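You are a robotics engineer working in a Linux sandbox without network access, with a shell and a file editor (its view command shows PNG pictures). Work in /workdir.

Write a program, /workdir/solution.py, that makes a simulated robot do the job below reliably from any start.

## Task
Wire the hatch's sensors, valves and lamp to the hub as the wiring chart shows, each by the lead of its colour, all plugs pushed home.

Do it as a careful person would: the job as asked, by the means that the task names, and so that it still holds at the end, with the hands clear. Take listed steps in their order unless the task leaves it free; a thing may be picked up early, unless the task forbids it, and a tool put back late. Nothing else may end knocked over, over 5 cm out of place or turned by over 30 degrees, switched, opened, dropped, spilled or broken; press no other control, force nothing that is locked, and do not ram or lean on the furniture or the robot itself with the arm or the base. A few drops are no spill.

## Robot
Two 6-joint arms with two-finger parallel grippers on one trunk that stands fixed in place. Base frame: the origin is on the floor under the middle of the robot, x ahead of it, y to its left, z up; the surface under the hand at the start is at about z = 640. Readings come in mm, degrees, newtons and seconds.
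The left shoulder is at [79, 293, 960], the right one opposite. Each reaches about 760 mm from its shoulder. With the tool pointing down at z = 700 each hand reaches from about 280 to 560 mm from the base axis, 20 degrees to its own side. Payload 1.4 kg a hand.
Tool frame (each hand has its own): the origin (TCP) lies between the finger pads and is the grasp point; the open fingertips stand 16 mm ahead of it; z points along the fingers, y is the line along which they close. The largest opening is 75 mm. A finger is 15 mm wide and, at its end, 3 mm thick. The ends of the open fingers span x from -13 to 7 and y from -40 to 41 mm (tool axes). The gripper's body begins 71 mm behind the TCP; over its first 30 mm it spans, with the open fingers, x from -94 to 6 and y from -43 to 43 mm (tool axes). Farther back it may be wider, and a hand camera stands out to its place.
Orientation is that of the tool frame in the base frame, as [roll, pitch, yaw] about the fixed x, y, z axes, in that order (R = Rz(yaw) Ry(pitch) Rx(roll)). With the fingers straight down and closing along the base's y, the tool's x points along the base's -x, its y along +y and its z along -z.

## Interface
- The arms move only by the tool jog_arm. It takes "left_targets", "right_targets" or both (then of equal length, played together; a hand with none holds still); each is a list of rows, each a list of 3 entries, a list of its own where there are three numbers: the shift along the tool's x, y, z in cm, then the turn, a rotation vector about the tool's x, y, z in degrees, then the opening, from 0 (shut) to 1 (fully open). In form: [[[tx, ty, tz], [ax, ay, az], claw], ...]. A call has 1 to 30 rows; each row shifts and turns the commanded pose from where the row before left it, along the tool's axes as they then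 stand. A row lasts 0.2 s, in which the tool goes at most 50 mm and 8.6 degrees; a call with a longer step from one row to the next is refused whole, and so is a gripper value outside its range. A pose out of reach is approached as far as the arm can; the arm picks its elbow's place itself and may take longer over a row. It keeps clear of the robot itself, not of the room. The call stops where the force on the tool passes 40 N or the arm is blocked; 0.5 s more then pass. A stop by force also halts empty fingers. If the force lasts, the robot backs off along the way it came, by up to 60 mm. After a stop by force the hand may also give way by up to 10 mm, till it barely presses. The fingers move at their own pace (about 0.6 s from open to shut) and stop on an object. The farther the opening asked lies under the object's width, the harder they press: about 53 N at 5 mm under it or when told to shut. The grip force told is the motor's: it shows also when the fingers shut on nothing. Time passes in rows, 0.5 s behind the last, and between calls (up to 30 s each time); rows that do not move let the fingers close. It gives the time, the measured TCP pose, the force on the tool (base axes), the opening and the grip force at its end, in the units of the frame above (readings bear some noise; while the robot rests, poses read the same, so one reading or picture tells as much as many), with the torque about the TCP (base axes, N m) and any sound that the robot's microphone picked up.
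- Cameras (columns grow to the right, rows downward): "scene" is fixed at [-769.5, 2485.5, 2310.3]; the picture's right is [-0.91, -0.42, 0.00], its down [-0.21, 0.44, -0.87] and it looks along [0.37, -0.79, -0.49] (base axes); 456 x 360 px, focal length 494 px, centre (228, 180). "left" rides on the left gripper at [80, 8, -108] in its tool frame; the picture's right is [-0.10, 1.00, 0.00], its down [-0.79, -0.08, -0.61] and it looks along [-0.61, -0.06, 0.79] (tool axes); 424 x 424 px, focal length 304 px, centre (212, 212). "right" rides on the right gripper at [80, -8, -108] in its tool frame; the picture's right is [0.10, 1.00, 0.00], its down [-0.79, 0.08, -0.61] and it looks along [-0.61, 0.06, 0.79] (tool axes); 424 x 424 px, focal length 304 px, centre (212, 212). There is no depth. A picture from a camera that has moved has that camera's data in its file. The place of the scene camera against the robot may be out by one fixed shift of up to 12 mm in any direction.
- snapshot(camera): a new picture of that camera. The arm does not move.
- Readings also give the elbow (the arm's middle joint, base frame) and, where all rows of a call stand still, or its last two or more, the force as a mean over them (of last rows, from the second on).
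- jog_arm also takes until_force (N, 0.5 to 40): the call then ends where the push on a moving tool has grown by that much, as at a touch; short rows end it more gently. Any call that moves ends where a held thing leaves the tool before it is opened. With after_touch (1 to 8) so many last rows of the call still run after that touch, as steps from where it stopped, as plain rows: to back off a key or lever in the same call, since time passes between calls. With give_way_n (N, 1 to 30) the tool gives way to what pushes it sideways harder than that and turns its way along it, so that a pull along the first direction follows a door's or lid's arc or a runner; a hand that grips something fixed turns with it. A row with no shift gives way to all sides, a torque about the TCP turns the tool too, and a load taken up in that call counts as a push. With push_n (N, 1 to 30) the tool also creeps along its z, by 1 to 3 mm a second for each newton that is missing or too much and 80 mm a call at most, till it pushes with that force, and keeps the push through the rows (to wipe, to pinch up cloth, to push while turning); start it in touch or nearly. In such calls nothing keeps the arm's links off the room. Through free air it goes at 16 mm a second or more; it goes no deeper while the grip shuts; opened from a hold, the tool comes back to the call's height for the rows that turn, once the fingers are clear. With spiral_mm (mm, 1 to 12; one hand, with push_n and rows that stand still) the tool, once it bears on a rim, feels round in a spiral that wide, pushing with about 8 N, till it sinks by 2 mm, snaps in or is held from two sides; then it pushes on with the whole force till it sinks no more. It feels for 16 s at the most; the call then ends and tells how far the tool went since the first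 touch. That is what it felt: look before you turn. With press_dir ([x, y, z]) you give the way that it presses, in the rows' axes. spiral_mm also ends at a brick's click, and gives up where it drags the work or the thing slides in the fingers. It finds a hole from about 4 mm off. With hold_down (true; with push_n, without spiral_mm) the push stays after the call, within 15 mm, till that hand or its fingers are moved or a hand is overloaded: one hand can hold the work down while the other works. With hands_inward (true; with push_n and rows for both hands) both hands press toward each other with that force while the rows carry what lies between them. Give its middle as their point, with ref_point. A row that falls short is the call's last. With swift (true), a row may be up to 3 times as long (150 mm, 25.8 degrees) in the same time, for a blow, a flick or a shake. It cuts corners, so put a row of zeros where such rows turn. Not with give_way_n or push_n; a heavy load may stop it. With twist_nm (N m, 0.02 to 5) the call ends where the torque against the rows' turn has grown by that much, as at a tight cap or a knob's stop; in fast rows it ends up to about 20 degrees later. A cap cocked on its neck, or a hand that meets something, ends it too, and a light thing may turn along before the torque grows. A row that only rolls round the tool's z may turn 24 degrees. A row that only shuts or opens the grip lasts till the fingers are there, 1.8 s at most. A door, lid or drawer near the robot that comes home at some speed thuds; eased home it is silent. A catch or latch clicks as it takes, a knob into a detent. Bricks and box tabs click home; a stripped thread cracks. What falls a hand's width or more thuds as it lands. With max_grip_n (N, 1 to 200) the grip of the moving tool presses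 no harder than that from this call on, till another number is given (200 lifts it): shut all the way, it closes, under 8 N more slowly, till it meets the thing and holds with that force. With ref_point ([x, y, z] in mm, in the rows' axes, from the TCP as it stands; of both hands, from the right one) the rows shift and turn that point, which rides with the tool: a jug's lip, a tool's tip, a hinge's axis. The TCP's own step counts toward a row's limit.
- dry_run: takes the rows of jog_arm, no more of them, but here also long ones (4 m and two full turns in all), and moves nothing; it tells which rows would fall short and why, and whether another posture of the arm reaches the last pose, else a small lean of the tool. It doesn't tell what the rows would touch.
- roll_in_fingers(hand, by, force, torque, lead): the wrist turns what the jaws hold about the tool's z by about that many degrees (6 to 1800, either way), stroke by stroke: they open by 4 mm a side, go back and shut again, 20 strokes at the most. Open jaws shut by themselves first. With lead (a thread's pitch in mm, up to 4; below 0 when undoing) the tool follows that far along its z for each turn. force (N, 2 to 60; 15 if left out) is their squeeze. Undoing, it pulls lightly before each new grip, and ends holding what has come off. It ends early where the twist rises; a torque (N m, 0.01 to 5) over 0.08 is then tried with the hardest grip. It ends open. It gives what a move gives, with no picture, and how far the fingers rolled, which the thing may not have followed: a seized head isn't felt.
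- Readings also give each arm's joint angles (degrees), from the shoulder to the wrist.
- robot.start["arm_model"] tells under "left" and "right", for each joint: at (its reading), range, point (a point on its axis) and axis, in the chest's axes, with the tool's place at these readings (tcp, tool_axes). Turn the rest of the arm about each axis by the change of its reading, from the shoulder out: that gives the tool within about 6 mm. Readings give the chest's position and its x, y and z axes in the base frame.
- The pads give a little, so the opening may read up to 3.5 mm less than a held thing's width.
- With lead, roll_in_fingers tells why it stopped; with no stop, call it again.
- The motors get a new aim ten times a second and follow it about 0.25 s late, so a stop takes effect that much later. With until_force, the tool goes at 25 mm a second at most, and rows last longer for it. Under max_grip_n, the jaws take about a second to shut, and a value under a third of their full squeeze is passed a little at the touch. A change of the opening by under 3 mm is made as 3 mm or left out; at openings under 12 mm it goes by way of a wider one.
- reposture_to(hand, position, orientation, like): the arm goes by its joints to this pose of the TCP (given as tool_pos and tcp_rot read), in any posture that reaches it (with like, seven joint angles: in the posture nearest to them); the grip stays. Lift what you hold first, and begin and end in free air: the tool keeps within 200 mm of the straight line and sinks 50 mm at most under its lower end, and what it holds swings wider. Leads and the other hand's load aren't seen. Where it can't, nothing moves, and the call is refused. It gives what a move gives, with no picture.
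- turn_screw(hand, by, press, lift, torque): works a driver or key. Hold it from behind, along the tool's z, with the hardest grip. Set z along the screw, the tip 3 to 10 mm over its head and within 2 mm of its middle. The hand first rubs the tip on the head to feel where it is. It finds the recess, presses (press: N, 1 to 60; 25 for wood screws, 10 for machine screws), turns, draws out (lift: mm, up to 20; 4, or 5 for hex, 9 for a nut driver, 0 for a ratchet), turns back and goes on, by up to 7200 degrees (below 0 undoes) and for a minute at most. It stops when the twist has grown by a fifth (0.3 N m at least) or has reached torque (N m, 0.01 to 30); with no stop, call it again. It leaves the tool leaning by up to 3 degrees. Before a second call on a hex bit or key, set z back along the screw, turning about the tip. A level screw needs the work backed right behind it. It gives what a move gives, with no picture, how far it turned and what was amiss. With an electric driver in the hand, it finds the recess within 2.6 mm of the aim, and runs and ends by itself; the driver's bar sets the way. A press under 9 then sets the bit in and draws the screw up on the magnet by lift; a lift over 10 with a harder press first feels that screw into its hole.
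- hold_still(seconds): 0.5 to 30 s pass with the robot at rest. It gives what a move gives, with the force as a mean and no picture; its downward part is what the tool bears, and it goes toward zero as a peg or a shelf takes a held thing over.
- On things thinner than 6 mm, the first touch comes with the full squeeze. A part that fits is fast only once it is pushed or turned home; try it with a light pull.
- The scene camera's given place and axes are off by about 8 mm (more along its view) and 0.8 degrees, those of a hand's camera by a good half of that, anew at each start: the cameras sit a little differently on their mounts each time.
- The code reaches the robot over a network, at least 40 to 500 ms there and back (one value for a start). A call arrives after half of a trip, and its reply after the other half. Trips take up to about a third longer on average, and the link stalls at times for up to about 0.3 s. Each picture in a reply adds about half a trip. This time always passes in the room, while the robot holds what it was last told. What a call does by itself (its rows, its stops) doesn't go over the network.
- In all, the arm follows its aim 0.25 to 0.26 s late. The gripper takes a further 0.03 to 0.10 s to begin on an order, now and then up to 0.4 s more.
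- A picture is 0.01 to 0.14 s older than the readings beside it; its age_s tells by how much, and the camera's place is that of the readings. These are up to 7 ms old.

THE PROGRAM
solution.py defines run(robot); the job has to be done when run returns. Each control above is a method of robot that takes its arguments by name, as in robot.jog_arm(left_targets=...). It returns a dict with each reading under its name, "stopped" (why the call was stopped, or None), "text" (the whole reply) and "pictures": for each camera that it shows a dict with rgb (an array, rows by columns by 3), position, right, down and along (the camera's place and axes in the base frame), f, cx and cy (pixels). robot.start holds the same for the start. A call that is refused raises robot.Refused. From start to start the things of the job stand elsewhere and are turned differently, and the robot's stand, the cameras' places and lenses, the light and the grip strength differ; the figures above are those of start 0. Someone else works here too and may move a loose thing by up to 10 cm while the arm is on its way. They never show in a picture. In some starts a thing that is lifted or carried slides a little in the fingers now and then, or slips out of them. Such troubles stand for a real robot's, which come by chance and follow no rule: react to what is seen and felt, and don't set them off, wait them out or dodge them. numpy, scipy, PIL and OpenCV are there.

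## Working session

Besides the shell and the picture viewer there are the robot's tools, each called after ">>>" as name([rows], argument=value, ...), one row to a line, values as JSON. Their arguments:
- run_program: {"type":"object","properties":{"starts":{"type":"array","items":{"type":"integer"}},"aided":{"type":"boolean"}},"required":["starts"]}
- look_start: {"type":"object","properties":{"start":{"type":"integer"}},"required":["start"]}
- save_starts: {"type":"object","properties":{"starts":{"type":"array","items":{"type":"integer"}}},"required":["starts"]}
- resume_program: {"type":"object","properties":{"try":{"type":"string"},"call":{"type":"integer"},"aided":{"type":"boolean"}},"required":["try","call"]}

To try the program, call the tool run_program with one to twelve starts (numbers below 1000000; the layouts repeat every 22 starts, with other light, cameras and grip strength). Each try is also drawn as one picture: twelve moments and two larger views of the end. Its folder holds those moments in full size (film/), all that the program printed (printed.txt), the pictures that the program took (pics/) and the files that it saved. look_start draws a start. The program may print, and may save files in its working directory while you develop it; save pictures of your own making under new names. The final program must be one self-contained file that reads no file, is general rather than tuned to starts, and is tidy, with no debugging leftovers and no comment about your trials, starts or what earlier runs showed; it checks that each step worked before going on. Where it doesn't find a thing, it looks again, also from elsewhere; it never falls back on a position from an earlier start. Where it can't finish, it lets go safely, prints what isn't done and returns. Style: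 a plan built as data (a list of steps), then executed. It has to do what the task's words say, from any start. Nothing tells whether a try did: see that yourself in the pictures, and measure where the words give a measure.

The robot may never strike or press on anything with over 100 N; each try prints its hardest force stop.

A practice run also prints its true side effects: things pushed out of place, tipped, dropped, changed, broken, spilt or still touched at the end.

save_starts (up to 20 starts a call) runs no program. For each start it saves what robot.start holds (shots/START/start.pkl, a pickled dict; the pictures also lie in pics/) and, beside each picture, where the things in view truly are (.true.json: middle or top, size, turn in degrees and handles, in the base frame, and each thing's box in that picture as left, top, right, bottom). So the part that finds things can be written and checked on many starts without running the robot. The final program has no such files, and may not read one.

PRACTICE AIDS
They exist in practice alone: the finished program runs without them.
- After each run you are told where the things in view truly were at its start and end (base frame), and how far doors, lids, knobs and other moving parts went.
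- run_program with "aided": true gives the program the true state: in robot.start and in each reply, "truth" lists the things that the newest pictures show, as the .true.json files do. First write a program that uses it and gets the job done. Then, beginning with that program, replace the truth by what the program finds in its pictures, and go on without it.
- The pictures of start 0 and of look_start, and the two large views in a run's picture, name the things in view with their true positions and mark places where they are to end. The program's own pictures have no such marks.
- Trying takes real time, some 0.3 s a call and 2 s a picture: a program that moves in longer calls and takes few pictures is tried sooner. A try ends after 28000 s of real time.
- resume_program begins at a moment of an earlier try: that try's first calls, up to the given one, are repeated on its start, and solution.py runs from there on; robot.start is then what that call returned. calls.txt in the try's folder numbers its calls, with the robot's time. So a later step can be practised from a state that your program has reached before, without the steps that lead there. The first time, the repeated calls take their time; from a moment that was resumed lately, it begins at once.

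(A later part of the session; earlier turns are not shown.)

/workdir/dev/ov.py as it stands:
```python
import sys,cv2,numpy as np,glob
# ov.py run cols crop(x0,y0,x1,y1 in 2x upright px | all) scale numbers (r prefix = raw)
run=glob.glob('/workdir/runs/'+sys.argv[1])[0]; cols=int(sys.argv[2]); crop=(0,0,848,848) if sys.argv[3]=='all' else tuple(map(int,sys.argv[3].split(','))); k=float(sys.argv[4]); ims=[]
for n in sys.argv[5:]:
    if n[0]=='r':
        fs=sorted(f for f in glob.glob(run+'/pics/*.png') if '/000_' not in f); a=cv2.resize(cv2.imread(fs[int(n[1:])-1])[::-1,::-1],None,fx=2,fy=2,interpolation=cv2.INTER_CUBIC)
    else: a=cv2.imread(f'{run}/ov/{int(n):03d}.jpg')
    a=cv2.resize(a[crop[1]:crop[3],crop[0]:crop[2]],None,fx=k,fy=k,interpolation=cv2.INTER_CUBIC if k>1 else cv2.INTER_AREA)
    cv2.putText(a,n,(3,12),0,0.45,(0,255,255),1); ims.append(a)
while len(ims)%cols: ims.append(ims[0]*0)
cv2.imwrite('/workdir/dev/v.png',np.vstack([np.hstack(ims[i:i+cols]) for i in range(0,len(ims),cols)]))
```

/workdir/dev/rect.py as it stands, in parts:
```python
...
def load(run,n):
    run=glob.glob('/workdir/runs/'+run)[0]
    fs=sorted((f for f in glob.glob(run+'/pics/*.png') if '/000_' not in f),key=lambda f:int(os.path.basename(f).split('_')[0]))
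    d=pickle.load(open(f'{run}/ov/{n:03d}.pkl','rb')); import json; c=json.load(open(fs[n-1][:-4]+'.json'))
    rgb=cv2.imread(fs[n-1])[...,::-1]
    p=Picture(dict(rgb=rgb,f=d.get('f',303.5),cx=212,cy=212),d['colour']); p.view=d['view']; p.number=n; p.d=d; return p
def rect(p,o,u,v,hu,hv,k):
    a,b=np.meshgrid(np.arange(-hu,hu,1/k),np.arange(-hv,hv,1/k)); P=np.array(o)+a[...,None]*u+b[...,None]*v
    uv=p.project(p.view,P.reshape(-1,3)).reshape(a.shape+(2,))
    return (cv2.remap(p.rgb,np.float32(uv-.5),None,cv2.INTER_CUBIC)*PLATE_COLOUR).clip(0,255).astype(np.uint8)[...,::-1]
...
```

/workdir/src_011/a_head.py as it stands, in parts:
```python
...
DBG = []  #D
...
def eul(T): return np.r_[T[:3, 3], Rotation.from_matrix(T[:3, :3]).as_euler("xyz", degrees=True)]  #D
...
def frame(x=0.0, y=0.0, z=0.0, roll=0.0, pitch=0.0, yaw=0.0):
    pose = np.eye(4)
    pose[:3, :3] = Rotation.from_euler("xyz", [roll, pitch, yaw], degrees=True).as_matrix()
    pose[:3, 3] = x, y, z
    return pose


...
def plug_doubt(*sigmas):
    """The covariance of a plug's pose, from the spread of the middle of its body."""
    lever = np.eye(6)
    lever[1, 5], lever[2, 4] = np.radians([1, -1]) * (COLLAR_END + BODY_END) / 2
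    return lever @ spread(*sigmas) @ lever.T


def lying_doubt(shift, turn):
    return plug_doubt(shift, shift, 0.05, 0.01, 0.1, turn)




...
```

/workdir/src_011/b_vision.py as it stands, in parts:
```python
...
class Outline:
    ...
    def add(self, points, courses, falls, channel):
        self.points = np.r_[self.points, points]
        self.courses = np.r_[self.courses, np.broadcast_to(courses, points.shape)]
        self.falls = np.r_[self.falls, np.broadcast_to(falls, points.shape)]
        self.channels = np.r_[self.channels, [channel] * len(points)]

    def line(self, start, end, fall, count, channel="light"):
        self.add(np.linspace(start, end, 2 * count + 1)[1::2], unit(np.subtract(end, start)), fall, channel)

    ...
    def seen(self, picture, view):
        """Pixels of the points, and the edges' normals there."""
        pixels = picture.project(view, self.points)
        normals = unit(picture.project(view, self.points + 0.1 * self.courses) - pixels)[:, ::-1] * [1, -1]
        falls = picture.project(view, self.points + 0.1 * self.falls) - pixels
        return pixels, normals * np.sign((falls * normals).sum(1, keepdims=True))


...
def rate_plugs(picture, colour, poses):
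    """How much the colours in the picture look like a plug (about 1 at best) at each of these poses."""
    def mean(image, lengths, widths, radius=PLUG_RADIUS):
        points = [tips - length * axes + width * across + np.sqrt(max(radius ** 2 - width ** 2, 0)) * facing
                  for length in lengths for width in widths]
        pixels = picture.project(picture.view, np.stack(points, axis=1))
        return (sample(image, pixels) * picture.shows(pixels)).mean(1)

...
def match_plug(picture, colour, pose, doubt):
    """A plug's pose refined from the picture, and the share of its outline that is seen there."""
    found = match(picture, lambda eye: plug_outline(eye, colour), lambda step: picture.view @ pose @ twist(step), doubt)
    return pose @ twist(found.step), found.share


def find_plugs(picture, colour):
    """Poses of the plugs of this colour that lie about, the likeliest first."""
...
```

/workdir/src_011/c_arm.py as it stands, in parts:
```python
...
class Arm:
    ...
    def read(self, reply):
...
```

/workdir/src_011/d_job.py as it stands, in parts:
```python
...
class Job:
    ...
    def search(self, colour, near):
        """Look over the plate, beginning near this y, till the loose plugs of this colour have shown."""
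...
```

View /workdir/dev/v.png

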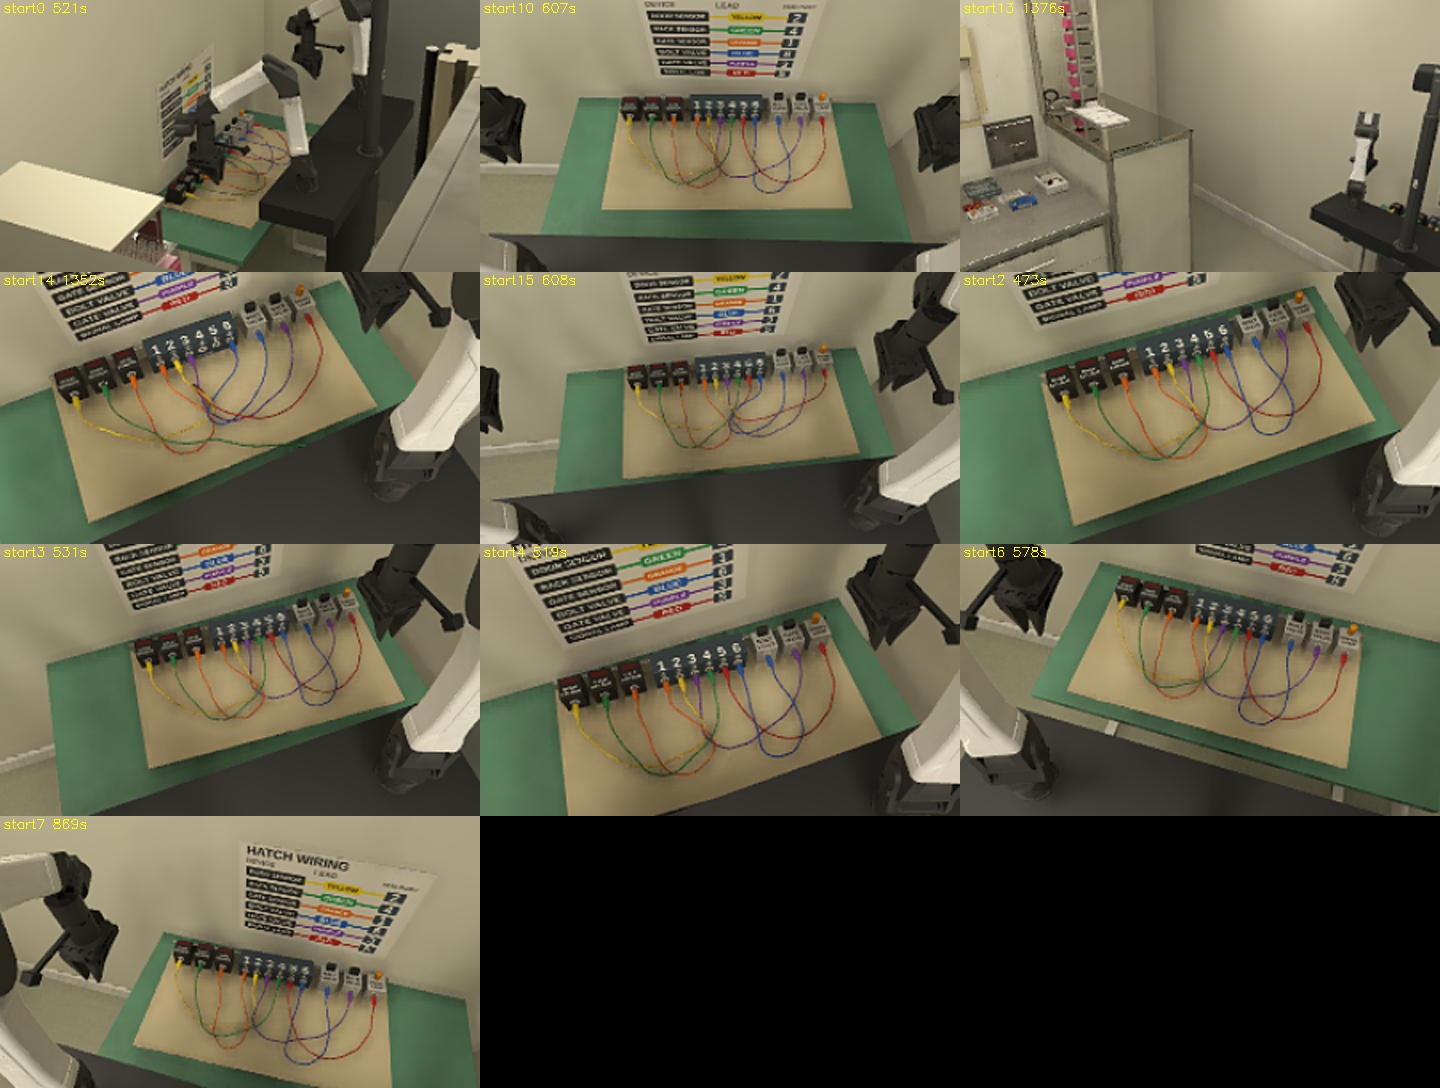

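```bash
cd /workdir && cat > dev/pm.py <<'E'
import sys,glob,pickle,numpy as np
for run in sorted(glob.glob(f'/workdir/runs/{sys.argv[1]}_start*')):
    last={}; out=[]
    for f in sorted(glob.glob(run+'/ov/*.pkl')):
        d=pickle.load(open(f,'rb'))
        for t in d['truth'] or []:
            nm=t.get('name',''); 
            if 'plate' in nm or 'hub' in nm:
                m=np.array(t.get('middle'))
                if nm not in last or np.abs(m-last[nm]).max()>0.4: out.append((f[-7:-4],nm[-5:],m[:2].round(1).tolist(),t.get('turn',t.get('turned')))); last[nm]=m
            elif 'plug' in nm and 680<t['middle'][2]<683 and d['held'] is None:
                m=np.array(t['middle']); key=[k for k in last if k[0]==nm and abs(last[k][1]-m[1])<25]
                if key:
                    if np.abs(m-last[key[0]]).max()>1.5: out.append((f[-7:-4],nm[:3],int(m[1]),(m-last[key[0]])[:2].round(1).tolist())); last[key[0]]=m
                else: last[nm,m[1]]=m
    print(run[-11:],out)
E
python3 dev/pm.py 011; python3 dev/pm.py 010; python3 -c "
import pickle;d=pickle.load(open('/workdir/runs/011_start13/ov/001.pkl','rb'));print(d['truth'][:2]); import json,glob
for f in glob.glob('/workdir/shots/0/pics/*.true.json'):
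    for t in (lambda j: j if isinstance(j,list) else j.get('things',j))(json.load(open(f))):
        if 'plate' in str(t): print(t)"
```

```text
[{'name': 'yellow lead', 'centre': [319.0, -14.0, 650.0], 'corners': [[325.0, 210.0, 654.0], [313.0, -238.0, 654.0], [313.0, -238.0, 654.0], [325.0, 210.0, 654.0]], 'top_z': 654.0}, {'name': 'yellow plug', 'centre': [325.0, 233.0, 654.0], 'size': [13.0, 13.0, 50.0], 'yaw': 179.0, 'tilt': 90, 'foot_top_z': [648.0, 661.0]}]
{'name': 'hatch wiring plate', 'centre': [421.0, -36.0, 686.0], 'size': [670.0, 340.0, 92.0], 'yaw': -90.0, 'tilt': 0, 'foot_top_z': [640.0, 732.0], 'box': [185, 162, 269, 228]}
{'name': 'hatch wiring plate', 'centre': [421.0, -36.0, 686.0], 'size': [670.0, 340.0, 92.0], 'yaw': -90.0, 'tilt': 0, 'foot_top_z': [640.0, 732.0], 'box': [13, 0, 424, 258]}
{'name': 'hatch wiring plate', 'centre': [421.0, -36.0, 686.0], 'size': [670.0, 340.0, 92.0], 'yaw': -90.0, 'tilt': 0, 'foot_top_z': [640.0, 732.0], 'box': [0, 0, 324, 234]}Traceback (most recent call last):
  File "/workdir/dev/pm.py", line 11, in <module>
    elif 'plug' in nm and 680<t['middle'][2]<683 and d['held'] is None:
                              ~^^^^^^^^^^
KeyError: 'middle'
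Traceback (most recent call last):
  File "/workdir/dev/pm.py", line 11, in <module>
    elif 'plug' in nm and 680<t['middle'][2]<683 and d['held'] is None:
                              ~^^^^^^^^^^
KeyError: 'middle'
```

```bash
cd /workdir && sed -i "s/'middle'/'centre'/g; s/t.get('turn',t.get('turned'))/t.get('yaw')/" dev/pm.py && python3 dev/pm.py 011 | sed 's/\.0//g; s/, /,/g' | tr -d "'" | cut -c1-900; python3 dev/pm.py 010| sed 's/\.0//g; s/, /,/g' | tr -d "'" | cut -c1-600
```

```text
/011_start0 [(001,plate,[421,-36],-90),(097,yel,14,[4,-1]),(097,ora,118,[3,-1]),(097,ora,48,[4,-1]),(097,blu,-192,[8,-1]),(097,pur,-20,[5,-1]),(097,pur,-257,[9,-1]),(097,plate,[426,-38],-89),(111,blu,-122,[6,-1])]
011_start10 [(004,plate,[447,-19],-89),(055,ora,138,[2,1]),(055,plate,[448,-18],-89),(065,ora,68,[2,0]),(095,blu,-103,[6,-1]),(095,blu,-173,[7,-1]),(095,pur,-238,[9,-1]),(095,plate,[453,-20],-89),(097,yel,33,[4,-1]),(097,ora,137,[2,-1]),(097,ora,67,[3,-1]),(097,pur,-1,[6,0])]
011_start13 [(001,plate,[357,20],-91),(055,plate,[372,26],-94),(069,pur,-200,[4,2]),(083,pur,36,[16,1]),(159,ora,174,[23,2]),(160,ora,104,[19,1]),(209,plate,[373,27],-94),(259,gre,3,[7,0]),(290,yel,69,[4,-1]),(290,gre,2,[5,-1]),(290,ora,173,[3,-1]),(290,ora,103,[4,-1]),(290,blu,-66,[7,0]),(290,pur,36,[5,0]),(290,pur,-201,[8,-1]),(290,plate,[377,24],-94),(302,blu,-136,[7,0])]
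011_start14 [(009,plate,[371,-141],-94),(071,ora,8,[22,1]),(071,pur,-129,[17,2]),(071,pur,-364,[4,3]),(071,plate,[386,-135],-97),(091,ora,-62,[20,1]),(127,plate,[404,-146],-94),(128,yel,133,[1,-4]),(128,ora,3,[10,-5]),(128,blu,-236,[23,-5]),(128,blu,-306,[28,-6]),(128,pur,-134,[17,-5]),(128,pur,-371,[32,-7]),(140,ora,-67,[13,-5]),(249,yel,131,[1,-2]),(249,yel,-103,[7,-2]),(249,gre,66,[2,-2]),(249,ora,2,[4,-1]),(249,blu,-238,[12,-2]),(249,blu,-308,[13,-2]),(249,pur,-136,[8,-2]),(249,pur,-373,[15,-2]),(274,ora,-69,[7,-2])]
011_start15 [(004,plate,[399,-111],-90)]
/011_start2 [(009,plate,[409,-165],-89),(055,ora,-9,[4,0]),(055,ora,-79,[3,0]),(055,pur,-147,[3,0]),(056,plate,[411,-164],-90),(090,ora,-9,[2,0]),(090,blu,-249,[4,0]),(090,blu,-319,[4,0]),(090,pur,-147,[3,0]),(090,pur,-384,[6,0]),(091,plate,[414,-166],-89),(092,yel,-114,[2,-1]),(092,ora,-80,[3,-1])]
/011_start3 [(004,plate,[414,-198],-94)]
/011_start4 [(057,ora,22,[4,0]),(057,ora,-48,[4,0]),(057,pur,-116,[4,0]),(096,pur,-352,[2,1])]
/011_start6 [(004,plate,[453,92],-90),(059,plate,[454,92],-91),(069,ora,246,[2,0]),(094,yel,141,[4,-1]),(094,blu,5,[6,-1]),(094,blu,-65,[7,-1]),(094,pur,108,[6,0]),(094,pur,-129,[9,0]),(094,plate,[459,90],-90),(096,ora,245,[2,-1]),(096,ora,175,[4,-1])]
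/011_start7 [(004,plate,[432,49],-86),(128,blu,-30,[5,0]),(128,blu,-100,[5,-1]),(128,pur,72,[4,0]),(128,pur,-164,[6,0]),(128,plate,[436,48],-86),(130,yel,106,[3,0]),(130,ora,139,[3,-1]),(159,yel,107,[8,1]),(159,blu,-28,[5,2]),(159,blu,-98,[4,2]),(159,pur,74,[7,2]),(159,red,6,[6,1]),(159,plate,[442,52],-87),(160,pur,-163,[2,1]),(162,ora,211,[11,1]),(162,ora,141,[8,2]),(186,yel,341,[13,2])]
/010_start1 []
010_start11 []
010_start12 []
/010_start5 [(007,plate,[451,-185],-92),(151,ora,-33,[-2,0])]
/010_start8 [(064,plate,[401,-16],-90)]
/010_start9 [(007,plate,[433,118],-86),(087,plate,[434,118],-86)]
```

```bash
cd /workdir && cat > dev/pf.py <<'E'
import sys,glob,re,collections
tab=collections.defaultdict(list)
for run in sorted(glob.glob(f'/workdir/runs/{sys.argv[1]}_start*'),key=lambda r:int(r.split('start')[1])):
    L=open(run+'/log.txt').read().split('\n'); seen=set()
    for i,l in enumerate(L):
        m=re.search(r'CHOSE \w+ (.*?) (left|right)',l)
        if m: s=m.group(1); a=m.group(2)[0]
        if 'PUSH' in l and s not in seen:
            seen.add(s); v=list(map(float,re.findall(r'-?[\d.]+',l.split('PUSH')[1])))
            tab[s].append('%s%s:%.0f,%.0f%s'%(run.split('start')[1],a,-v[0],v[2],'' if 'snap' in l else '!'))
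for s in tab: print('%-12s'%s,' '.join('%-11s'%x for x in tab[s]))
E
python3 dev/pf.py 011; grep -n "def push_in" -A45 src_010/d_job.py | head -70
```

```text
gate sensor  0l:21,-4    2r:25,2     3r:22,1     4r:23,-1    6l:24,1     7l:24,-0    10l:25,-1   13l:26,4    14r:26,3    15r:22,1   
hub port 1   0r:26,4     2r:24,3     3r:24,5     4r:25,4     6l:25,-2    7l:21,-4    10r:26,1    13r:24,3    14r:23,-2   15r:24,0   
gate valve   0r:18,-8    2r:22,-4    3r:23,-2    4r:24,2     6r:20,-6    7r:24,-1    10r:22,-3   13r:14,-8   14r:16,-8   15r:20,-6  
hub port 3   0l:22,-2    2r:26,3     3r:24,0     4r:24,-0    6l:25,0     7l:22,1     10l:25,-0   13l:22,2    14r:23,-1   15r:24,1   
door sensor  0l:23,-3    2l:19,-6    3r:24,-1    4l:16,-8    6l:18,-6    7l:20,-6    10l:19,-5   13l:15,-10! 14l:16,-8!  15l:24,-1  
hub port 2   0l:24,-2    2r:23,-2    3r:27,3     4r:23,-1    6l:24,-3    7l:24,1     10l:22,0    13l:21,-5   14r:22,-6   15r:25,4   
bolt valve   0r:25,0     2r:18,-8    3r:21,-3    4r:16,-9    6l:24,-1    7r:23,-3    10r:23,-3   13l:20,-3!  14r:33,16!  15r:20,-3  
hub port 6   0r:24,0     2r:27,4     3r:30,10    4r:23,0     6l:26,2     7l:25,-1    10r:27,2    13l:25,1    14r:24,-1   15r:25,0   
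signal lamp  0r:17,-8    2r:16,-9    3r:22,-0    4r:24,3     6r:16,-10   7r:17,-8    10r:15,-9   13r:28,10   14r:13,-13! 15r:24,-0  
hub port 5   0r:25,1     2r:26,3     3r:29,8     4r:17,-6    6r:25,-0    7r:25,0     10r:25,-0   13r:22,0    15r:26,3   
rack sensor  0l:27,2     2r:18,3     3r:25,1     4r:15,0     6l:22,-4    7l:20,-6!   10l:18,-9   13l:20,-5   14l:25,0    15r:22,0   
hub port 4   0l:28,4     2r:24,-1    3r:25,2     4r:26,5     6l:26,0     7l:26,1     10l:25,-0   13l:26,6!   15r:25,1   
```

```bash
cd /workdir && python3 - <<'E'
import glob,re,numpy as np,cv2
pts=[]
for run in sorted(glob.glob('runs/01[01]_start*')+glob.glob('runs/00[6-9]_start*')):
    L=[l for l in open(run+'/log.txt').read().split('\n') if ' jog ' in l]
    for i,l in enumerate(L):
        m=re.search(r' F \[(.*?)\] w ([\d.]+)',l)
        if not m: continue
        F=np.array(m.group(1).split(),float)
        if -F[0]>10 and float(m.group(2))<13:
            s='snap' in l; late=(not s) and i+1<len(L) and 'snap' in L[i+1] and -float(re.search(r' F \[(\S+)',L[i+1]).group(1))<8
            pts.append((-F[0],F[2],s or late,'011' in run))
a=np.full((600,800,3),255,np.uint8)
for x in range(10,36,2): cv2.line(a,((x-9)*30,0),((x-9)*30,600),(220,220,220)); cv2.putText(a,str(x),((x-9)*30,595),0,.4,0)
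for z in range(-14,15,2): cv2.line(a,(0,300-z*20),(800,300-z*20),(220,220,220)); cv2.putText(a,str(z),(0,300-z*20),0,.4,0)
for x,z,s,n in pts: cv2.circle(a,(int((x-9)*30),int(300-z*20)),4,(0,160,0) if s else (0,0,255),1 if n else -1)
cv2.imwrite('dev/v.png',a); print(len(pts))
E
grep -n "heard" runs/011_start14/log.txt | sed -E 's/ at \[/ [/; s/ q \[[^]]*\]//; s/ lag \[[^]]*\]//; s/ +/ /g' | cut -c1-200; sed -n '/def push_in/,/def check_seat/p;/def insert/,/^    def [a-h]/p' src_010/d_job.py | head -60
```

```text
69: 108 jog 51 right 8 t 66.70 [83.6 153.1 43.9 -0.0 -31.1 -0.9] F [-25.8 -4.2 3.3] w 11.30 56.90 {'heard': 'snap'}
107: 174 jog 77 right 8 t 99.90 [82.9 84.2 44.7 0.0 -31.0 -0.6] F [-22.6 -2.8 -2.4] w 10.70 57.40 {'heard': 'snap'}
142: 240 jog 100 right 10 t 131.20 [84.0 -220.1 45.8 0.6 -30.7 -0.5] F [-16.2 2.5 -8.5] w 11.30 57.20 {'heard': 'snap'}
184: 338 jog 131 right 9 t 178.90 [83.0 16.3 46.3 0.5 -31.2 -0.8] F [-23.3 -0.4 -1.0] w 10.70 57.50 {'heard': 'snap'}
430: 840 jog 288 right 9 t 369.00 [84.6 -154.8 44.4 -0.1 -37.0 -0.0] F [-15.1 0.2 -13.9] w 10.70 57.40 {'heard': 'snap'}
475: 968 jog 321 right 9 t 418.80 [81.8 -84.9 44.2 -0.3 -32.8 -0.0] F [-23.9 0.2 -0.6] w 10.70 57.50 {'heard': 'snap'}
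794:1606 jog 566 left 9 t 752.20 [84.4 220.8 46.1 -0.3 -30.8 1.3] F [-24.7 5.8 0.3] w 11.30 56.80 {'heard': 'snap'}
933:1820 jog 667 right 9 t 870.90 [82.4 49.7 45.3 -1.5 -32.2 1.4] F [-22.4 -2.5 -6.1] w 10.70 57.00 {'heard': 'snap'}
1004:1996 jog 741 right 9 t 964.60 [93.5 -286.3 46.9 -0.8 -35.6 1.2] F [-14.7 2.5 -10.2] w 10.70 56.80 {'heard': 'snap'}
    def insert(self, arm, colour, socket):
        home = socket_pose(socket)
        way = arm.goals_for(aloft(arm.pose), aloft(home @ frame(x=-60) @ inv(arm.held)))
        for offset in ((0, 0), (0, 1), (0, -1)):
            aimed = home @ frame(0, *offset)
            trail = self.line_up(arm, colour, aimed, way)
            way = ()
            mouth, deep = (arm.steered(arm.joints, aimed[:3, 3] - [gap, 0, 0]) + trail for gap in (6, 3))
            arm.go(mouth, pace=3, rest=0)
            arm.go(mouth + arm.lead_for(mouth, 7.5), pace=10)
            miss = untwist(inv(home) @ self.check_held(arm, colour, strained=True))
            note("ENTRY", miss)  #D
            if miss[0] > -8:
                arm.drive([deep + arm.lead_for(deep, 16.5)], pace=12)
                note("PUSH", arm.heard, arm.force)  #D
            arm.go(deep, pace=25)
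            miss = untwist(inv(home) @ self.check_held(arm, colour, strained=True))
            note("AFTER", miss)  #D
            if miss[0] > -2.8:
                break
        else:
            raise Trouble(f"the {colour} plug does not go into {socket}")
        self.filled[socket] = colour
        self.let_go(arm, RELEASE_OPENING)
        if not self.is_home(arm.look(), socket):
            del self.filled[socket]
            raise Trouble(f"the {colour} plug did not stay in {socket}")

    def is_home(self, picture, socket):
        home = socket_pose(socket)
        plug, share = match_plug(picture, self.filled[socket], home, plug_doubt(3, 0.3, 0.3, 0.01, 0.5, 0.5))
        show_plug(picture, self.filled[socket], plug); note("SEATED", socket, eul(inv(home) @ plug), share)  #D
        return share > 0.5 and plug[0, 3] > HOME_X - 2.5

    def let_go(self, arm, opening):
        arm.grip(opening)
        arm.held = None
        arm.move(raised(arm.pose, 45), pace=15)

    def put_down(self, arm, colour, place):
        hand = place @ inv(arm.held)
        arm.move(aloft(arm.pose), aloft(hand), raised(hand, 15), pace=30)
        arm.move(raised(hand, 2), fine=True, pace=8)
        self.let_go(arm, PICK_OPENING)
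        self.note_plugs(arm.look())

    def recover(self, colour):
        """Get the hands empty and up, after something has gone wrong."""
        for arm in self.arms:
            if arm.held is not None and arm.opening > 8:
                plug = arm.pose @ arm.held
                if plug[0, 3] > FACE_X - 15:
                    arm.move(frame(x=-25) @ arm.pose, pace=10)
                self.put_down(arm, colour, frame(min(plug[0, 3], 40), plug[1, 3], PLUG_RADIUS, yaw=heading(plug)))
            elif arm.claw == 0:
                self.let_go(arm, PICK_OPENING)

    def wire(self, device):
        """Plug the ends of a device's lead into the device and its port of the hub."""
        colour, port = self.chart[device]Traceback (most recent call last):
  File "<stdin>", line 8, in <module>
ValueError: could not convert string to float: '0.5]'
```

View /workdir/dev/v.png

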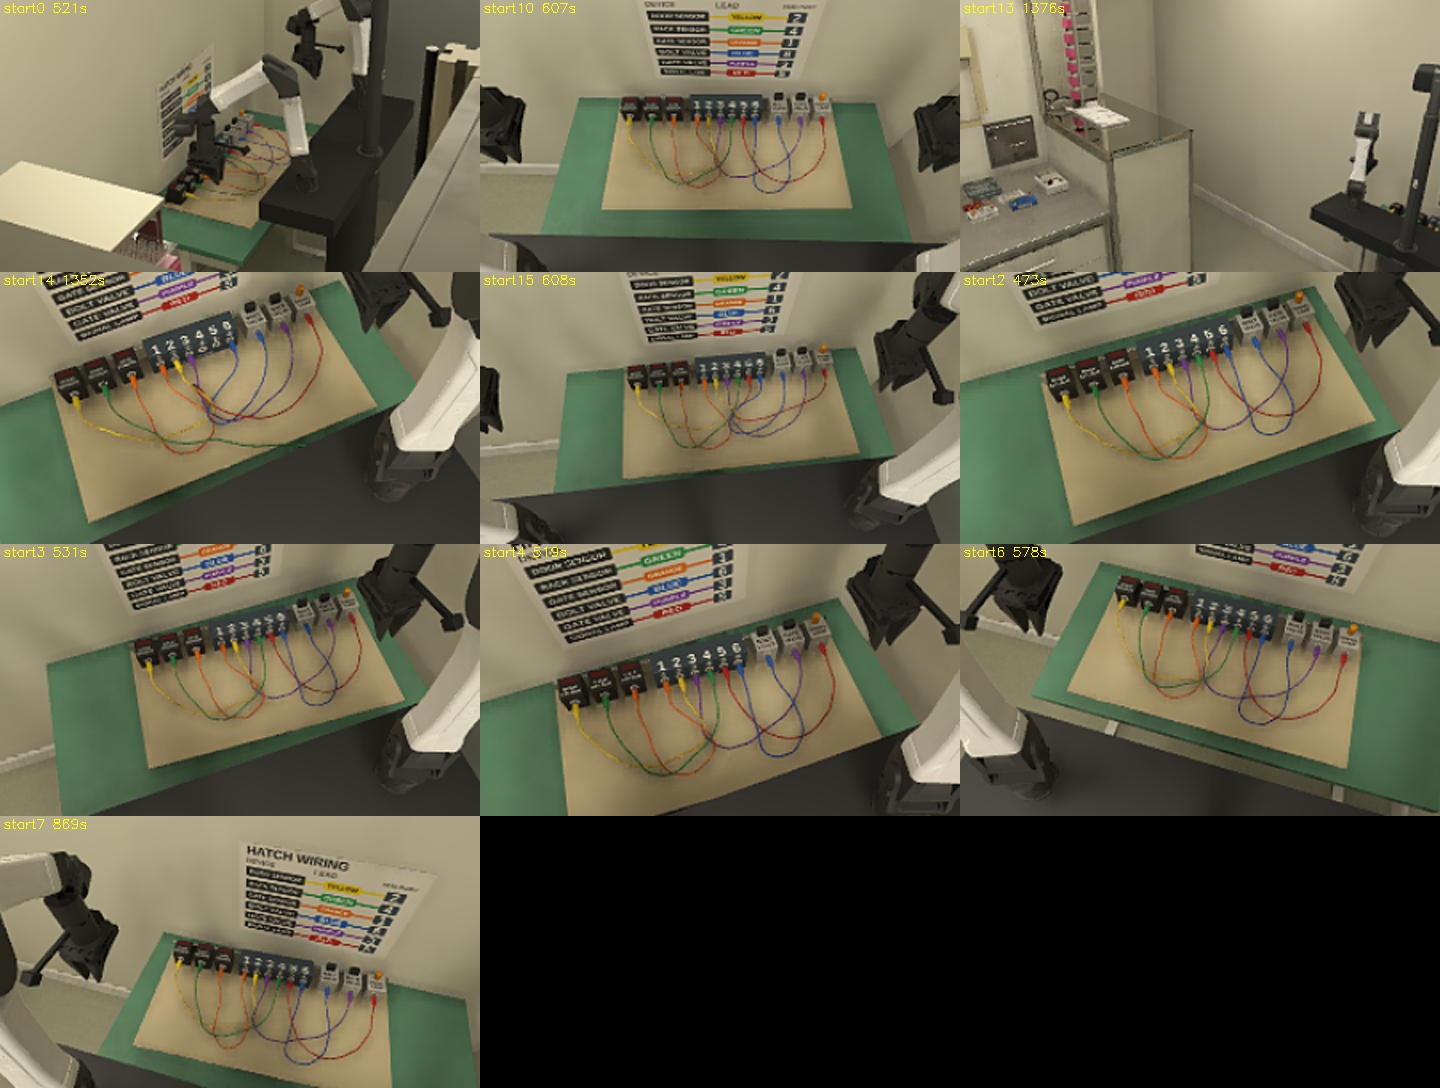

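```bash
cd /workdir && python3 dev/pf.py 010; python3 - <<'E'
import glob,re,numpy as np
# advance of the tool during the first push, and forces at entry / push
rows=[]
for run in sorted(glob.glob('runs/01[01]_start*')):
    L=open(run+'/log.txt').read().split('\n'); J=[]
    for l in L:
        m=re.search(r'CHOSE \w+ (.*?) (left|right)',l)
        if m: s=m.group(1)
        g=lambda k: np.array(re.search(' '+k+r' \[([^\]]*)\]',l).group(1).split(),float)
        if ' jog ' in l: J.append((g('at'),g('F'),g('lag'),g('q'),'snap' in l))
        if 'ENTRY' in l: e=g('ENTRY'); first=True
        if 'PUSH' in l and first:
            first=False; rows.append((run[5:],s,e,J[-4],J[-3],J[-2],J[-1]))
for tag in ('010','011'):
    R=[r for r in rows if r[0].startswith(tag) and 'hub' in r[1] and r[6][4]]
    f=lambda a: str(np.mean(a,0).round(1))+'±'+str(np.std(a,0).round(1))
    print(tag,len(R),'free',f([r[3][1] for r in R]),'entry',f([r[5][1] for r in R]),'push',f([r[6][1] for r in R]),'adv',f([r[6][0][:3]-r[3][0][:3] for r in R]),'lag',f([r[6][2] for r in R]))
    print(' corr', np.corrcoef([r[5][1][2]-r[3][1][2] for r in R],[r[6][1][2]-r[3][1][2] for r in R])[0,1])
for r in rows:
    if not r[6][4]: print(r[0],r[1],r[2][:3],'free',r[3][1],'entry',r[5][1],'push',r[6][1],'adv',(r[6][0][:3]-r[3][0][:3]).round(1))
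E
```

```text
gate sensor  1l:19,-2    5r:21,-0!   8l:16,-5    9l:18,-3    11l:20,0    12l:21,-1  
hub port 1   1r:20,-0    5r:21,2     8r:16,0     9l:16,-8!   11l:21,-2   12r:19,-1  
gate valve   1r:16,-4    5r:20,-2    8r:19,-3    9r:19,-2    11r:20,-2!  12r:17,-6! 
hub port 3   1r:21,-1    5r:20,-1    8r:19,0!    9l:15,-3!   11l:20,-0   12r:19,-3  
door sensor  1l:17,-4    5l:22,0     8l:17,-7    9l:16,-6    11l:20,-0!  12l:20,-4! 
hub port 2   1l:21,2     5r:18,-1!   8l:18,-2    9l:15,-4!   11l:21,-1   12r:23,2   
bolt valve   1r:17,-5    5r:17,-5    8r:19,-3    9l:22,-2    11r:25,4    12r:22,0   
hub port 6   1r:21,1     5r:23,1     8r:23,3     9l:15,-2    11r:19,-3   12r:19,-3  
signal lamp  1r:18,-0!   5r:21,-0    8r:15,-8    9r:16,-6    11r:20,-3   12r:20,-2  
hub port 5   1l:18,-1!   5r:16,-3    8r:19,-3    9l:24,4!    11r:18,-2   12r:21,-1! 
rack sensor  1l:20,-1    5r:23,-2    8l:17,-5!   9l:19,-4!   11l:20,-2!  12l:18,-3  
hub port 4   1l:21,2     5r:20,-2    8l:20,-0    9l:22,-1    11l:24,1    12r:22,-0  
010 31 free [-3.3 -0.2  1.8]±[1.  2.  0.3] entry [-9.8 -0.7  1.8]±[1.8 1.9 1.4] push [-19.9  -0.8  -0.6]±[2.1 3.9 1.7] adv [15.4  0.5  1.5]±[1.2 1.  0.9] lag [-4.900e+00 -3.500e+00 -1.250e+01 -1.561e+02  5.440e+01 -1.000e-01]±[ 2.1  3.   6.3 13.4 18.5  1.5]
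 corr 0.012053608526117627
011 58 free [-3.  -0.3  1.8]±[0.9 2.1 0.3] entry [-9.5  0.4  1.9]±[2.1 2.2 2.1] push [-24.5  -0.1   0.8]±[2.  4.5 2.9] adv [16.6  0.2  1.9]±[1.6 1.3 0.9] lag [  -5.9   -4.6  -11.8 -175.9   64.6    0.6]±[ 2.7  2.9  5.3 17.2 20.5  1.4]
 corr 0.6601181311930758
010_start1 signal lamp [-6.5  0.1 -0. ] free [-2.3 -0.4  1.9] entry [-9.7 -0.8  0.7] push [-17.9   0.5  -0.3] adv [12.2  0.6  1.5]
010_start1 hub port 5 [-7.9  0.1  0.2] free [-3.8  5.   2.2] entry [-7.8  2.4 -0.1] push [-18.1   4.9  -0.6] adv [12.   2.1  1.1]
010_start11 gate valve [-6.   0.5 -0.3] free [-3.6 -0.8  1.9] entry [-9.4 -1.4  0.6] push [-19.7  -1.5  -1.5] adv [13.4  0.1  1.8]
010_start11 gate valve [-6.5  0.4  0. ] free [-3.1 -0.6  1.8] entry [-9.3 -1.8 -0.6] push [-20.6  -1.9  -2.3] adv [13.3  0.5  1.8]
010_start11 door sensor [-7.1  0.3  0. ] free [-3.6  0.1  2. ] entry [-11.    0.2   4.1] push [-19.6  -0.1  -0.4] adv [10.5  0.   0.2]
010_start11 door sensor [-7.7  0.3  0.2] free [-3.3 -0.2  1.8] entry [-9.  -0.4 -0.7] push [-21.4  -0.1  -2.4] adv [12.4 -0.5  0.4]
010_start11 rack sensor [-5.7 -0.3 -0.2] free [-3.5 -0.1  1.9] entry [-9.1  0.2 -0.8] push [-19.6   0.   -2.2] adv [13.7 -0.4  0.2]
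010_start11 rack sensor [-6.5 -0.2 -0.1] free [-3.4  0.5  2. ] entry [-5.8  0.5 -2.2] push [-19.    1.4  -4.8] adv [13.2  0.   0.3]
010_start12 gate valve [-7.4  0.3  0.3] free [-3.  -0.1  2. ] entry [-5.   0.2 -1.4] push [-16.7   0.6  -6.1] adv [10.4  0.4  1.6]
010_start12 gate valve [-7.7  0.3  0.5] free [-2.9  0.2  2.3] entry [-6.4  0.6 -1.2] push [-18.1   1.4  -3.3] adv [13.4  0.4  2.2]
010_start12 door sensor [-5.7 -0.2 -0.1] free [-3.5  0.5  2.2] entry [-9.1  1.1 -1.9] push [-19.9   1.7  -4.2] adv [14.6 -1.3  1.3]
010_start12 hub port 5 [-5.6 -0.   1.2] free [-2.9 -1.   1.8] entry [-9.3  0.   1. ] push [-20.9  -1.8  -1.1] adv [12.6  0.   2.4]
010_start12 hub port 5 [-5.7  0.   1.3] free [-3.9 -1.3  1.8] entry [-9.6 -1.4 -0.3] push [-19.4  -3.1  -2.5] adv [13.1  2.   1.6]
010_start5 gate sensor [-7.   0.   0.5] free [-4.1 -2.8  2.1] entry [-6.3 -0.2  0.6] push [-21.1  -4.2  -0.5] adv [12.7 -0.1  1.5]
010_start5 hub port 2 [-7.8 -0.   0.8] free [-3.4 -1.4  1.4] entry [-12.7  -2.5   1.5] push [-18.2  -1.   -1.3] adv [11.2 -0.5  0.9]
010_start5 hub port 2 [-5.7  0.1  1. ] free [-3.1 -1.4  2. ] entry [-4.7  0.6 -1.3] push [-14.8  -1.4  -3.6] adv [12.3 -1.1  1.4]
010_start8 hub port 3 [-6.8 -0.1  1.5] free [-3.7 -2.9  1.9] entry [-5.5  0.2 -0.8] push [-19.4  -5.    0.4] adv [15.   1.3  1.6]
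010_start8 rack sensor [-6.3 -0.3 -0.3] free [-1.8 -0.3  1.8] entry [-9.2  1.2 -0.6] push [-17.3   2.   -5.4] adv [12.  -0.7  1.1]
010_start8 rack sensor [-7.9  0.   0.1] free [-2.6  0.7  1.9] entry [-8.4  0.2 -1.4] push [-17.7   1.1  -5.4] adv [13.6  0.3  1.9]
010_start9 hub port 1 [-7.4 -0.1  0.5] free [-2.   0.2  1.6] entry [-7.5 -0.7 -2. ] push [-15.6  -1.3  -7.6] adv [10.7 -0.9  2. ]
010_start9 hub port 1 [-5.4 -0.1  0.4] free [-2.9  0.2  2. ] entry [-11.3   0.7   2.6] push [-17.   -0.6  -3.5] adv [11.7 -0.8  1.6]
010_start9 hub port 3 [-4.6 -0.5  0.1] free [-3.4  1.   1.6] entry [-6.4  0.  -2. ] push [-14.9  -0.1  -3. ] adv [14.6  0.1  0.3]
010_start9 hub port 2 [-3.7 -0.1  0.2] free [-2.9  0.4  1.9] entry [-8.2 -0.1  1.6] push [-15.3  -0.2  -3.5] adv [13.6 -1.2  1.5]
010_start9 hub port 5 [-4.7 -0.2  1.3] free [-1.6  0.9  1.6] entry [-9.1  0.2  1.8] push [-24.5   4.4   3.5] adv [14.1  0.2  0.9]
010_start9 rack sensor [-6.8 -0.4 -0.7] free [-2.7 -0.5  1.6] entry [-7.7 -0.8  0. ] push [-18.6  -1.4  -4.1] adv [10.6 -1.7  0.5]
010_start9 rack sensor [-7.9 -0.3 -0.4] free [-2.6 -0.3  1.7] entry [-6.3 -0.5 -2.6] push [-16.5  -1.8  -6.4] adv [ 9.7 -0.4  0. ]
011_start13 door sensor [-7.3 -0.3  0. ] free [-2.1  0.1  2.1] entry [-6.6 -0.2 -2.7] push [-14.8   0.5  -9.6] adv [27.2  0.5  7.4]
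011_start13 bolt valve [-5.1  0.2 -1. ] free [-3.4  6.   2. ] entry [-5.5 -0.2 -0.7] push [-20.2   4.9  -3.1] adv [16.9 -0.7 -0.7]
011_start13 hub port 4 [-5.1 -1.6 -0.8] free [-2.6  2.3  1.9] entry [-10.1   3.8   2.5] push [-26.3   7.8   5.8] adv [14.9  1.4  3.6]
011_start14 door sensor [-7.1 -0.2  0.8] free [-2.4  0.9  2. ] entry [-6.9  1.6 -0.9] push [-16.2   2.3  -7.7] adv [23.   0.1  5.2]
011_start14 bolt valve [-7.6 -0.5 -0.7] free [-1.2  0.1  1.8] entry [-14.2   1.3   9. ] push [-33.4   1.5  16.5] adv [ 3.2  1.1 -1.7]
011_start14 signal lamp [-7.9  0.3  0.3] free [-0.7  0.2  2. ] entry [-7.5  1.4 -3.1] push [-12.8   2.7 -12.6] adv [23.6  0.1  5.3]
011_start7 rack sensor [-5.8 -0.5 -0.3] free [-2.4  0.1  1.9] entry [-9.3 -0.6 -1.7] push [-19.8  -0.9  -5.8] adv [14.   0.7  2. ]
```

```bash
cd /workdir && grep -h -B3 -A0 "AFTER" runs/010_*/log.txt | grep AFTER | awk '{print $3}' | tr -d '[' | sort -n | tr '\n' ' '; echo; awk '$1>=430 && $1<=464' runs/011_start15/log.txt | grep -E "pic|jog" | sed -E 's/ q \[.*//; s/ +/ /g' | cut -c1-140
```

```text
-14.2 -12.0 -11.5 -11.1 -10.5 -10.3 -10.2 -10.1 -9.1 -8.3 -8.3 -8.0 -7.9 -5.3 -5.3 -5.3 -5.2 -4.9 -4.9 -4.6 -4.5 -4.3 -4.2 -4.0 -3.8 -3.7 -3.3 -3.0 -3.0 -2.9 -2.7 -2.6 -2.3 -2.0 -1.9 -1.8 -1.7 -1.7 -1.7 -1.6 -1.6 -1.4 -1.4 -1.4 -1.4 -1.3 -1.2 -1.2 -1.1 -1.1 -1.1 -1.0 -0.9 -0.9 -0.9 -0.9 -0.9 -0.8 -0.8 -0.8 -0.8 -0.7 -0.7 -0.7 -0.7 -0.7 -0.6 -0.5 -0.4 -0.4 -0.4 -0.3 -0.3 -0.3 -0.2 -0.2 -0.1 -0.1 -0.1 -0.1 -0.1 -0.1 0.0 0.1 0.1 0.2 0.2 0.2 0.3 0.4 0.5 0.5 0.5 0.6 0.7 0.8 0.8 1.0 1.0 1.7 1.9 2.9 
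 433 jog 160 right 17 t 217.60 at [-41.2 -265.6 67.1 -0.8 -29.6 -85.6]
 435 pic 57 right step [-0.2 -0.3 -0.3 0.0 -0.0 0.0] share 1.00 n 21
 439 jog 163 right 18 t 222.30 at [-49.5 -200.7 200.6 -0.6 9.5 -0.6]
 440 pic 58 right step [-0.4 -0.6 0.4 -0.1 -0.1 0.3] share 0.99 n 113
 445 jog 166 right 17 t 226.90 at [-64.8 -128.0 68.0 -0.7 -29.7 -85.2]
 446 pic 59 right step [-0.2 0.7 0.4 -0.2 -0.1 0.1] share 0.90 n 58
 451 jog 169 right 18 t 231.60 at [-50.5 -200.0 199.6 -0.7 9.9 -0.6]
 452 pic 60 right step [-0.0 0.6 0.9 -0.1 0.0 -0.1] share 1.00 n 110
 457 jog 172 right 18 t 236.30 at [-64.3 -128.2 67.8 -0.7 -29.6 -84.7]
 458 pic 61 right step [-0.2 0.6 0.3 -0.1 -0.1 -0.0] share 0.89 n 57
 462 jog 175 right 18 t 241.00 at [-50.8 -200.3 198.9 -0.7 9.9 -0.6]
 463 pic 62 right step [0.3 0.8 1.1 -0.1 0.1 -0.1] share 1.00 n 110
```

```bash
cd /workdir && python3 dev/ov.py 011_start15 2 124,148,724,848 0.9 58 59 && echo ok
```

```text
ok
```

View /workdir/dev/v.png

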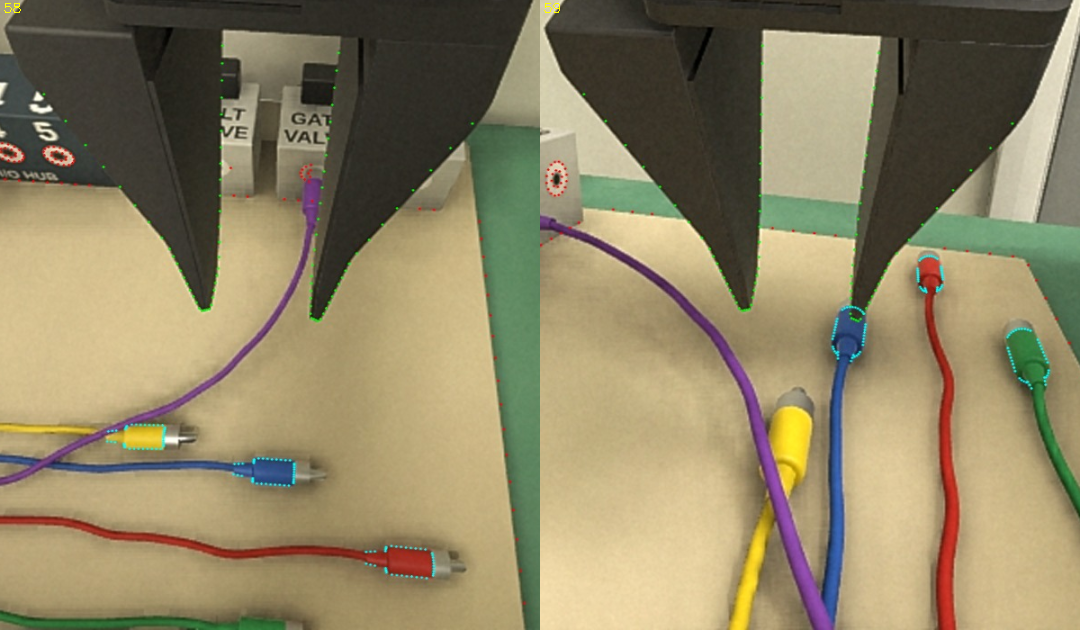

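```bash
cd /workdir && cat dev/rect.py; cat > /tmp/a.py <<'E'
exec(open('/workdir/dev/rect.py').read())
for n in (58,59,61):
    p,d=load('011_start15',n)
    print(n,[eul(x) for x in find_plugs(p,'yellow')],[(round(s,2),eul(x)) for s,x in DBG])
    prior=frame(-58.5,-164,6.2,yaw=-85.5)
    q,sh=match_plug(p,'yellow',prior,lying_doubt(2,4)); print(eul(q),sh,rate_plugs(p,'yellow',np.array([q,prior])).tolist())
    q,sh=match_plug(p,'yellow',prior,plug_doubt(2,2,2,0.01,5,4)); print(eul(q),sh,rate_plugs(p,'yellow',np.array([q,prior])).tolist())
    print([t for t in d['truth'] if t['name']=='yellow plug'])
E
python3 /tmp/a.py
```

```text
import sys,glob
exec(open('/workdir/src/a_head.py').read()+open('/workdir/src/b_vision.py').read())
def load(run,n):
    run=glob.glob('/workdir/runs/'+run)[0]
    fs=sorted((f for f in glob.glob(run+'/pics/*.png') if '/000_' not in f),key=lambda f:int(os.path.basename(f).split('_')[0]))
    d=pickle.load(open(f'{run}/ov/{n:03d}.pkl','rb')); import json; c=json.load(open(fs[n-1][:-4]+'.json'))
    rgb=cv2.imread(fs[n-1])[...,::-1]
    p=Picture(dict(rgb=rgb,f=d.get('f',303.5),cx=212,cy=212),d['colour']); p.view=d['view']; p.number=n; p.d=d; return p
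def rect(p,o,u,v,hu,hv,k):
    a,b=np.meshgrid(np.arange(-hu,hu,1/k),np.arange(-hv,hv,1/k)); P=np.array(o)+a[...,None]*u+b[...,None]*v
    uv=p.project(p.view,P.reshape(-1,3)).reshape(a.shape+(2,))
    return (cv2.remap(p.rgb,np.float32(uv-.5),None,cv2.INTER_CUBIC)*PLATE_COLOUR).clip(0,255).astype(np.uint8)[...,::-1]
def grid(ims,cols,out='/workdir/dev/v.png'):
    ims=list(ims)
    while len(ims)%cols: ims.append(ims[0]*0)
    cv2.imwrite(out,np.vstack([np.hstack(ims[i:i+cols]) for i in range(0,len(ims),cols)]))Traceback (most recent call last):
  File "/tmp/a.py", line 3, in <module>
    p,d=load('011_start15',n)
    ^^^
TypeError: cannot unpack non-iterable Picture object
```

```bash
cd /workdir && sed -i "s/p,d=load('011_start15',n)/p=load('011_start15',n); d=p.d/" /tmp/a.py && python3 /tmp/a.py | cut -c1-330
```

```text
58 [array([ -58.6, -163.8,    6.2,    0.0,   -0.0,  -85.8])] [(np.float64(0.84), array([ -58.6, -163.8,    6.2,    0.0,   -0.0,  -85.8]))]
[ -58.7 -163.8    6.2    0.0   -0.0  -86.0] 0.95 [0.8849129676818848, 0.8961260318756104]
[ -58.8 -164.0    7.4    0.0   -2.8  -86.2] 0.975 [0.9038989543914795, 0.8961260318756104]
[{'name': 'yellow plug', 'centre': [489.0, 174.0, 682.0], 'size': [13.0, 13.0, 50.0], 'yaw': -92.0, 'tilt': 89, 'foot_top_z': [673.0, 692.0]}, {'name': 'yellow plug', 'centre': [338.0, -251.0, 654.0], 'size': [13.0, 13.0, 50.0], 'yaw': -177.0, 'tilt': 90, 'foot_top_z': [646.0, 662.0]}]
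59 [] [(np.float64(0.35), array([ -55.7, -162.1,    6.2,    0.0,    0.0,  -75.5]))]
[ -55.8 -162.1    6.2    0.0    0.0  -75.8] 0.475 [0.699286937713623, 0.6339783668518066]
[ -56.7 -164.9   -0.3    0.6   11.7  -79.3] 0.6 [0.9685015678405762, 0.6339783668518066]
[{'name': 'yellow plug', 'centre': [489.0, 174.0, 682.0], 'size': [13.0, 13.0, 50.0], 'yaw': -92.0, 'tilt': 89, 'foot_top_z': [673.0, 692.0]}, {'name': 'yellow plug', 'centre': [338.0, -251.0, 654.0], 'size': [13.0, 13.0, 50.0], 'yaw': -177.0, 'tilt': 90, 'foot_top_z': [646.0, 662.0]}]
61 [] [(np.float64(0.35), array([ -55.5, -162.3,    6.2,    0.0,    0.0,  -75.5]))]
[ -55.7 -162.4    6.2    0.0    0.0  -75.9] 0.475 [0.7136101722717285, 0.6650675535202026]
[ -56.5 -164.9   -0.1    0.6   11.6  -79.2] 0.65 [0.9533231258392334, 0.6650675535202026]
[{'name': 'yellow plug', 'centre': [489.0, 174.0, 682.0], 'size': [13.0, 13.0, 50.0], 'yaw': -92.0, 'tilt': 89, 'foot_top_z': [673.0, 692.0]}, {'name': 'yellow plug', 'centre': [338.0, -251.0, 654.0], 'size': [13.0, 13.0, 50.0], 'yaw': -177.0, 'tilt': 90, 'foot_top_z': [646.0, 662.0]}]
```

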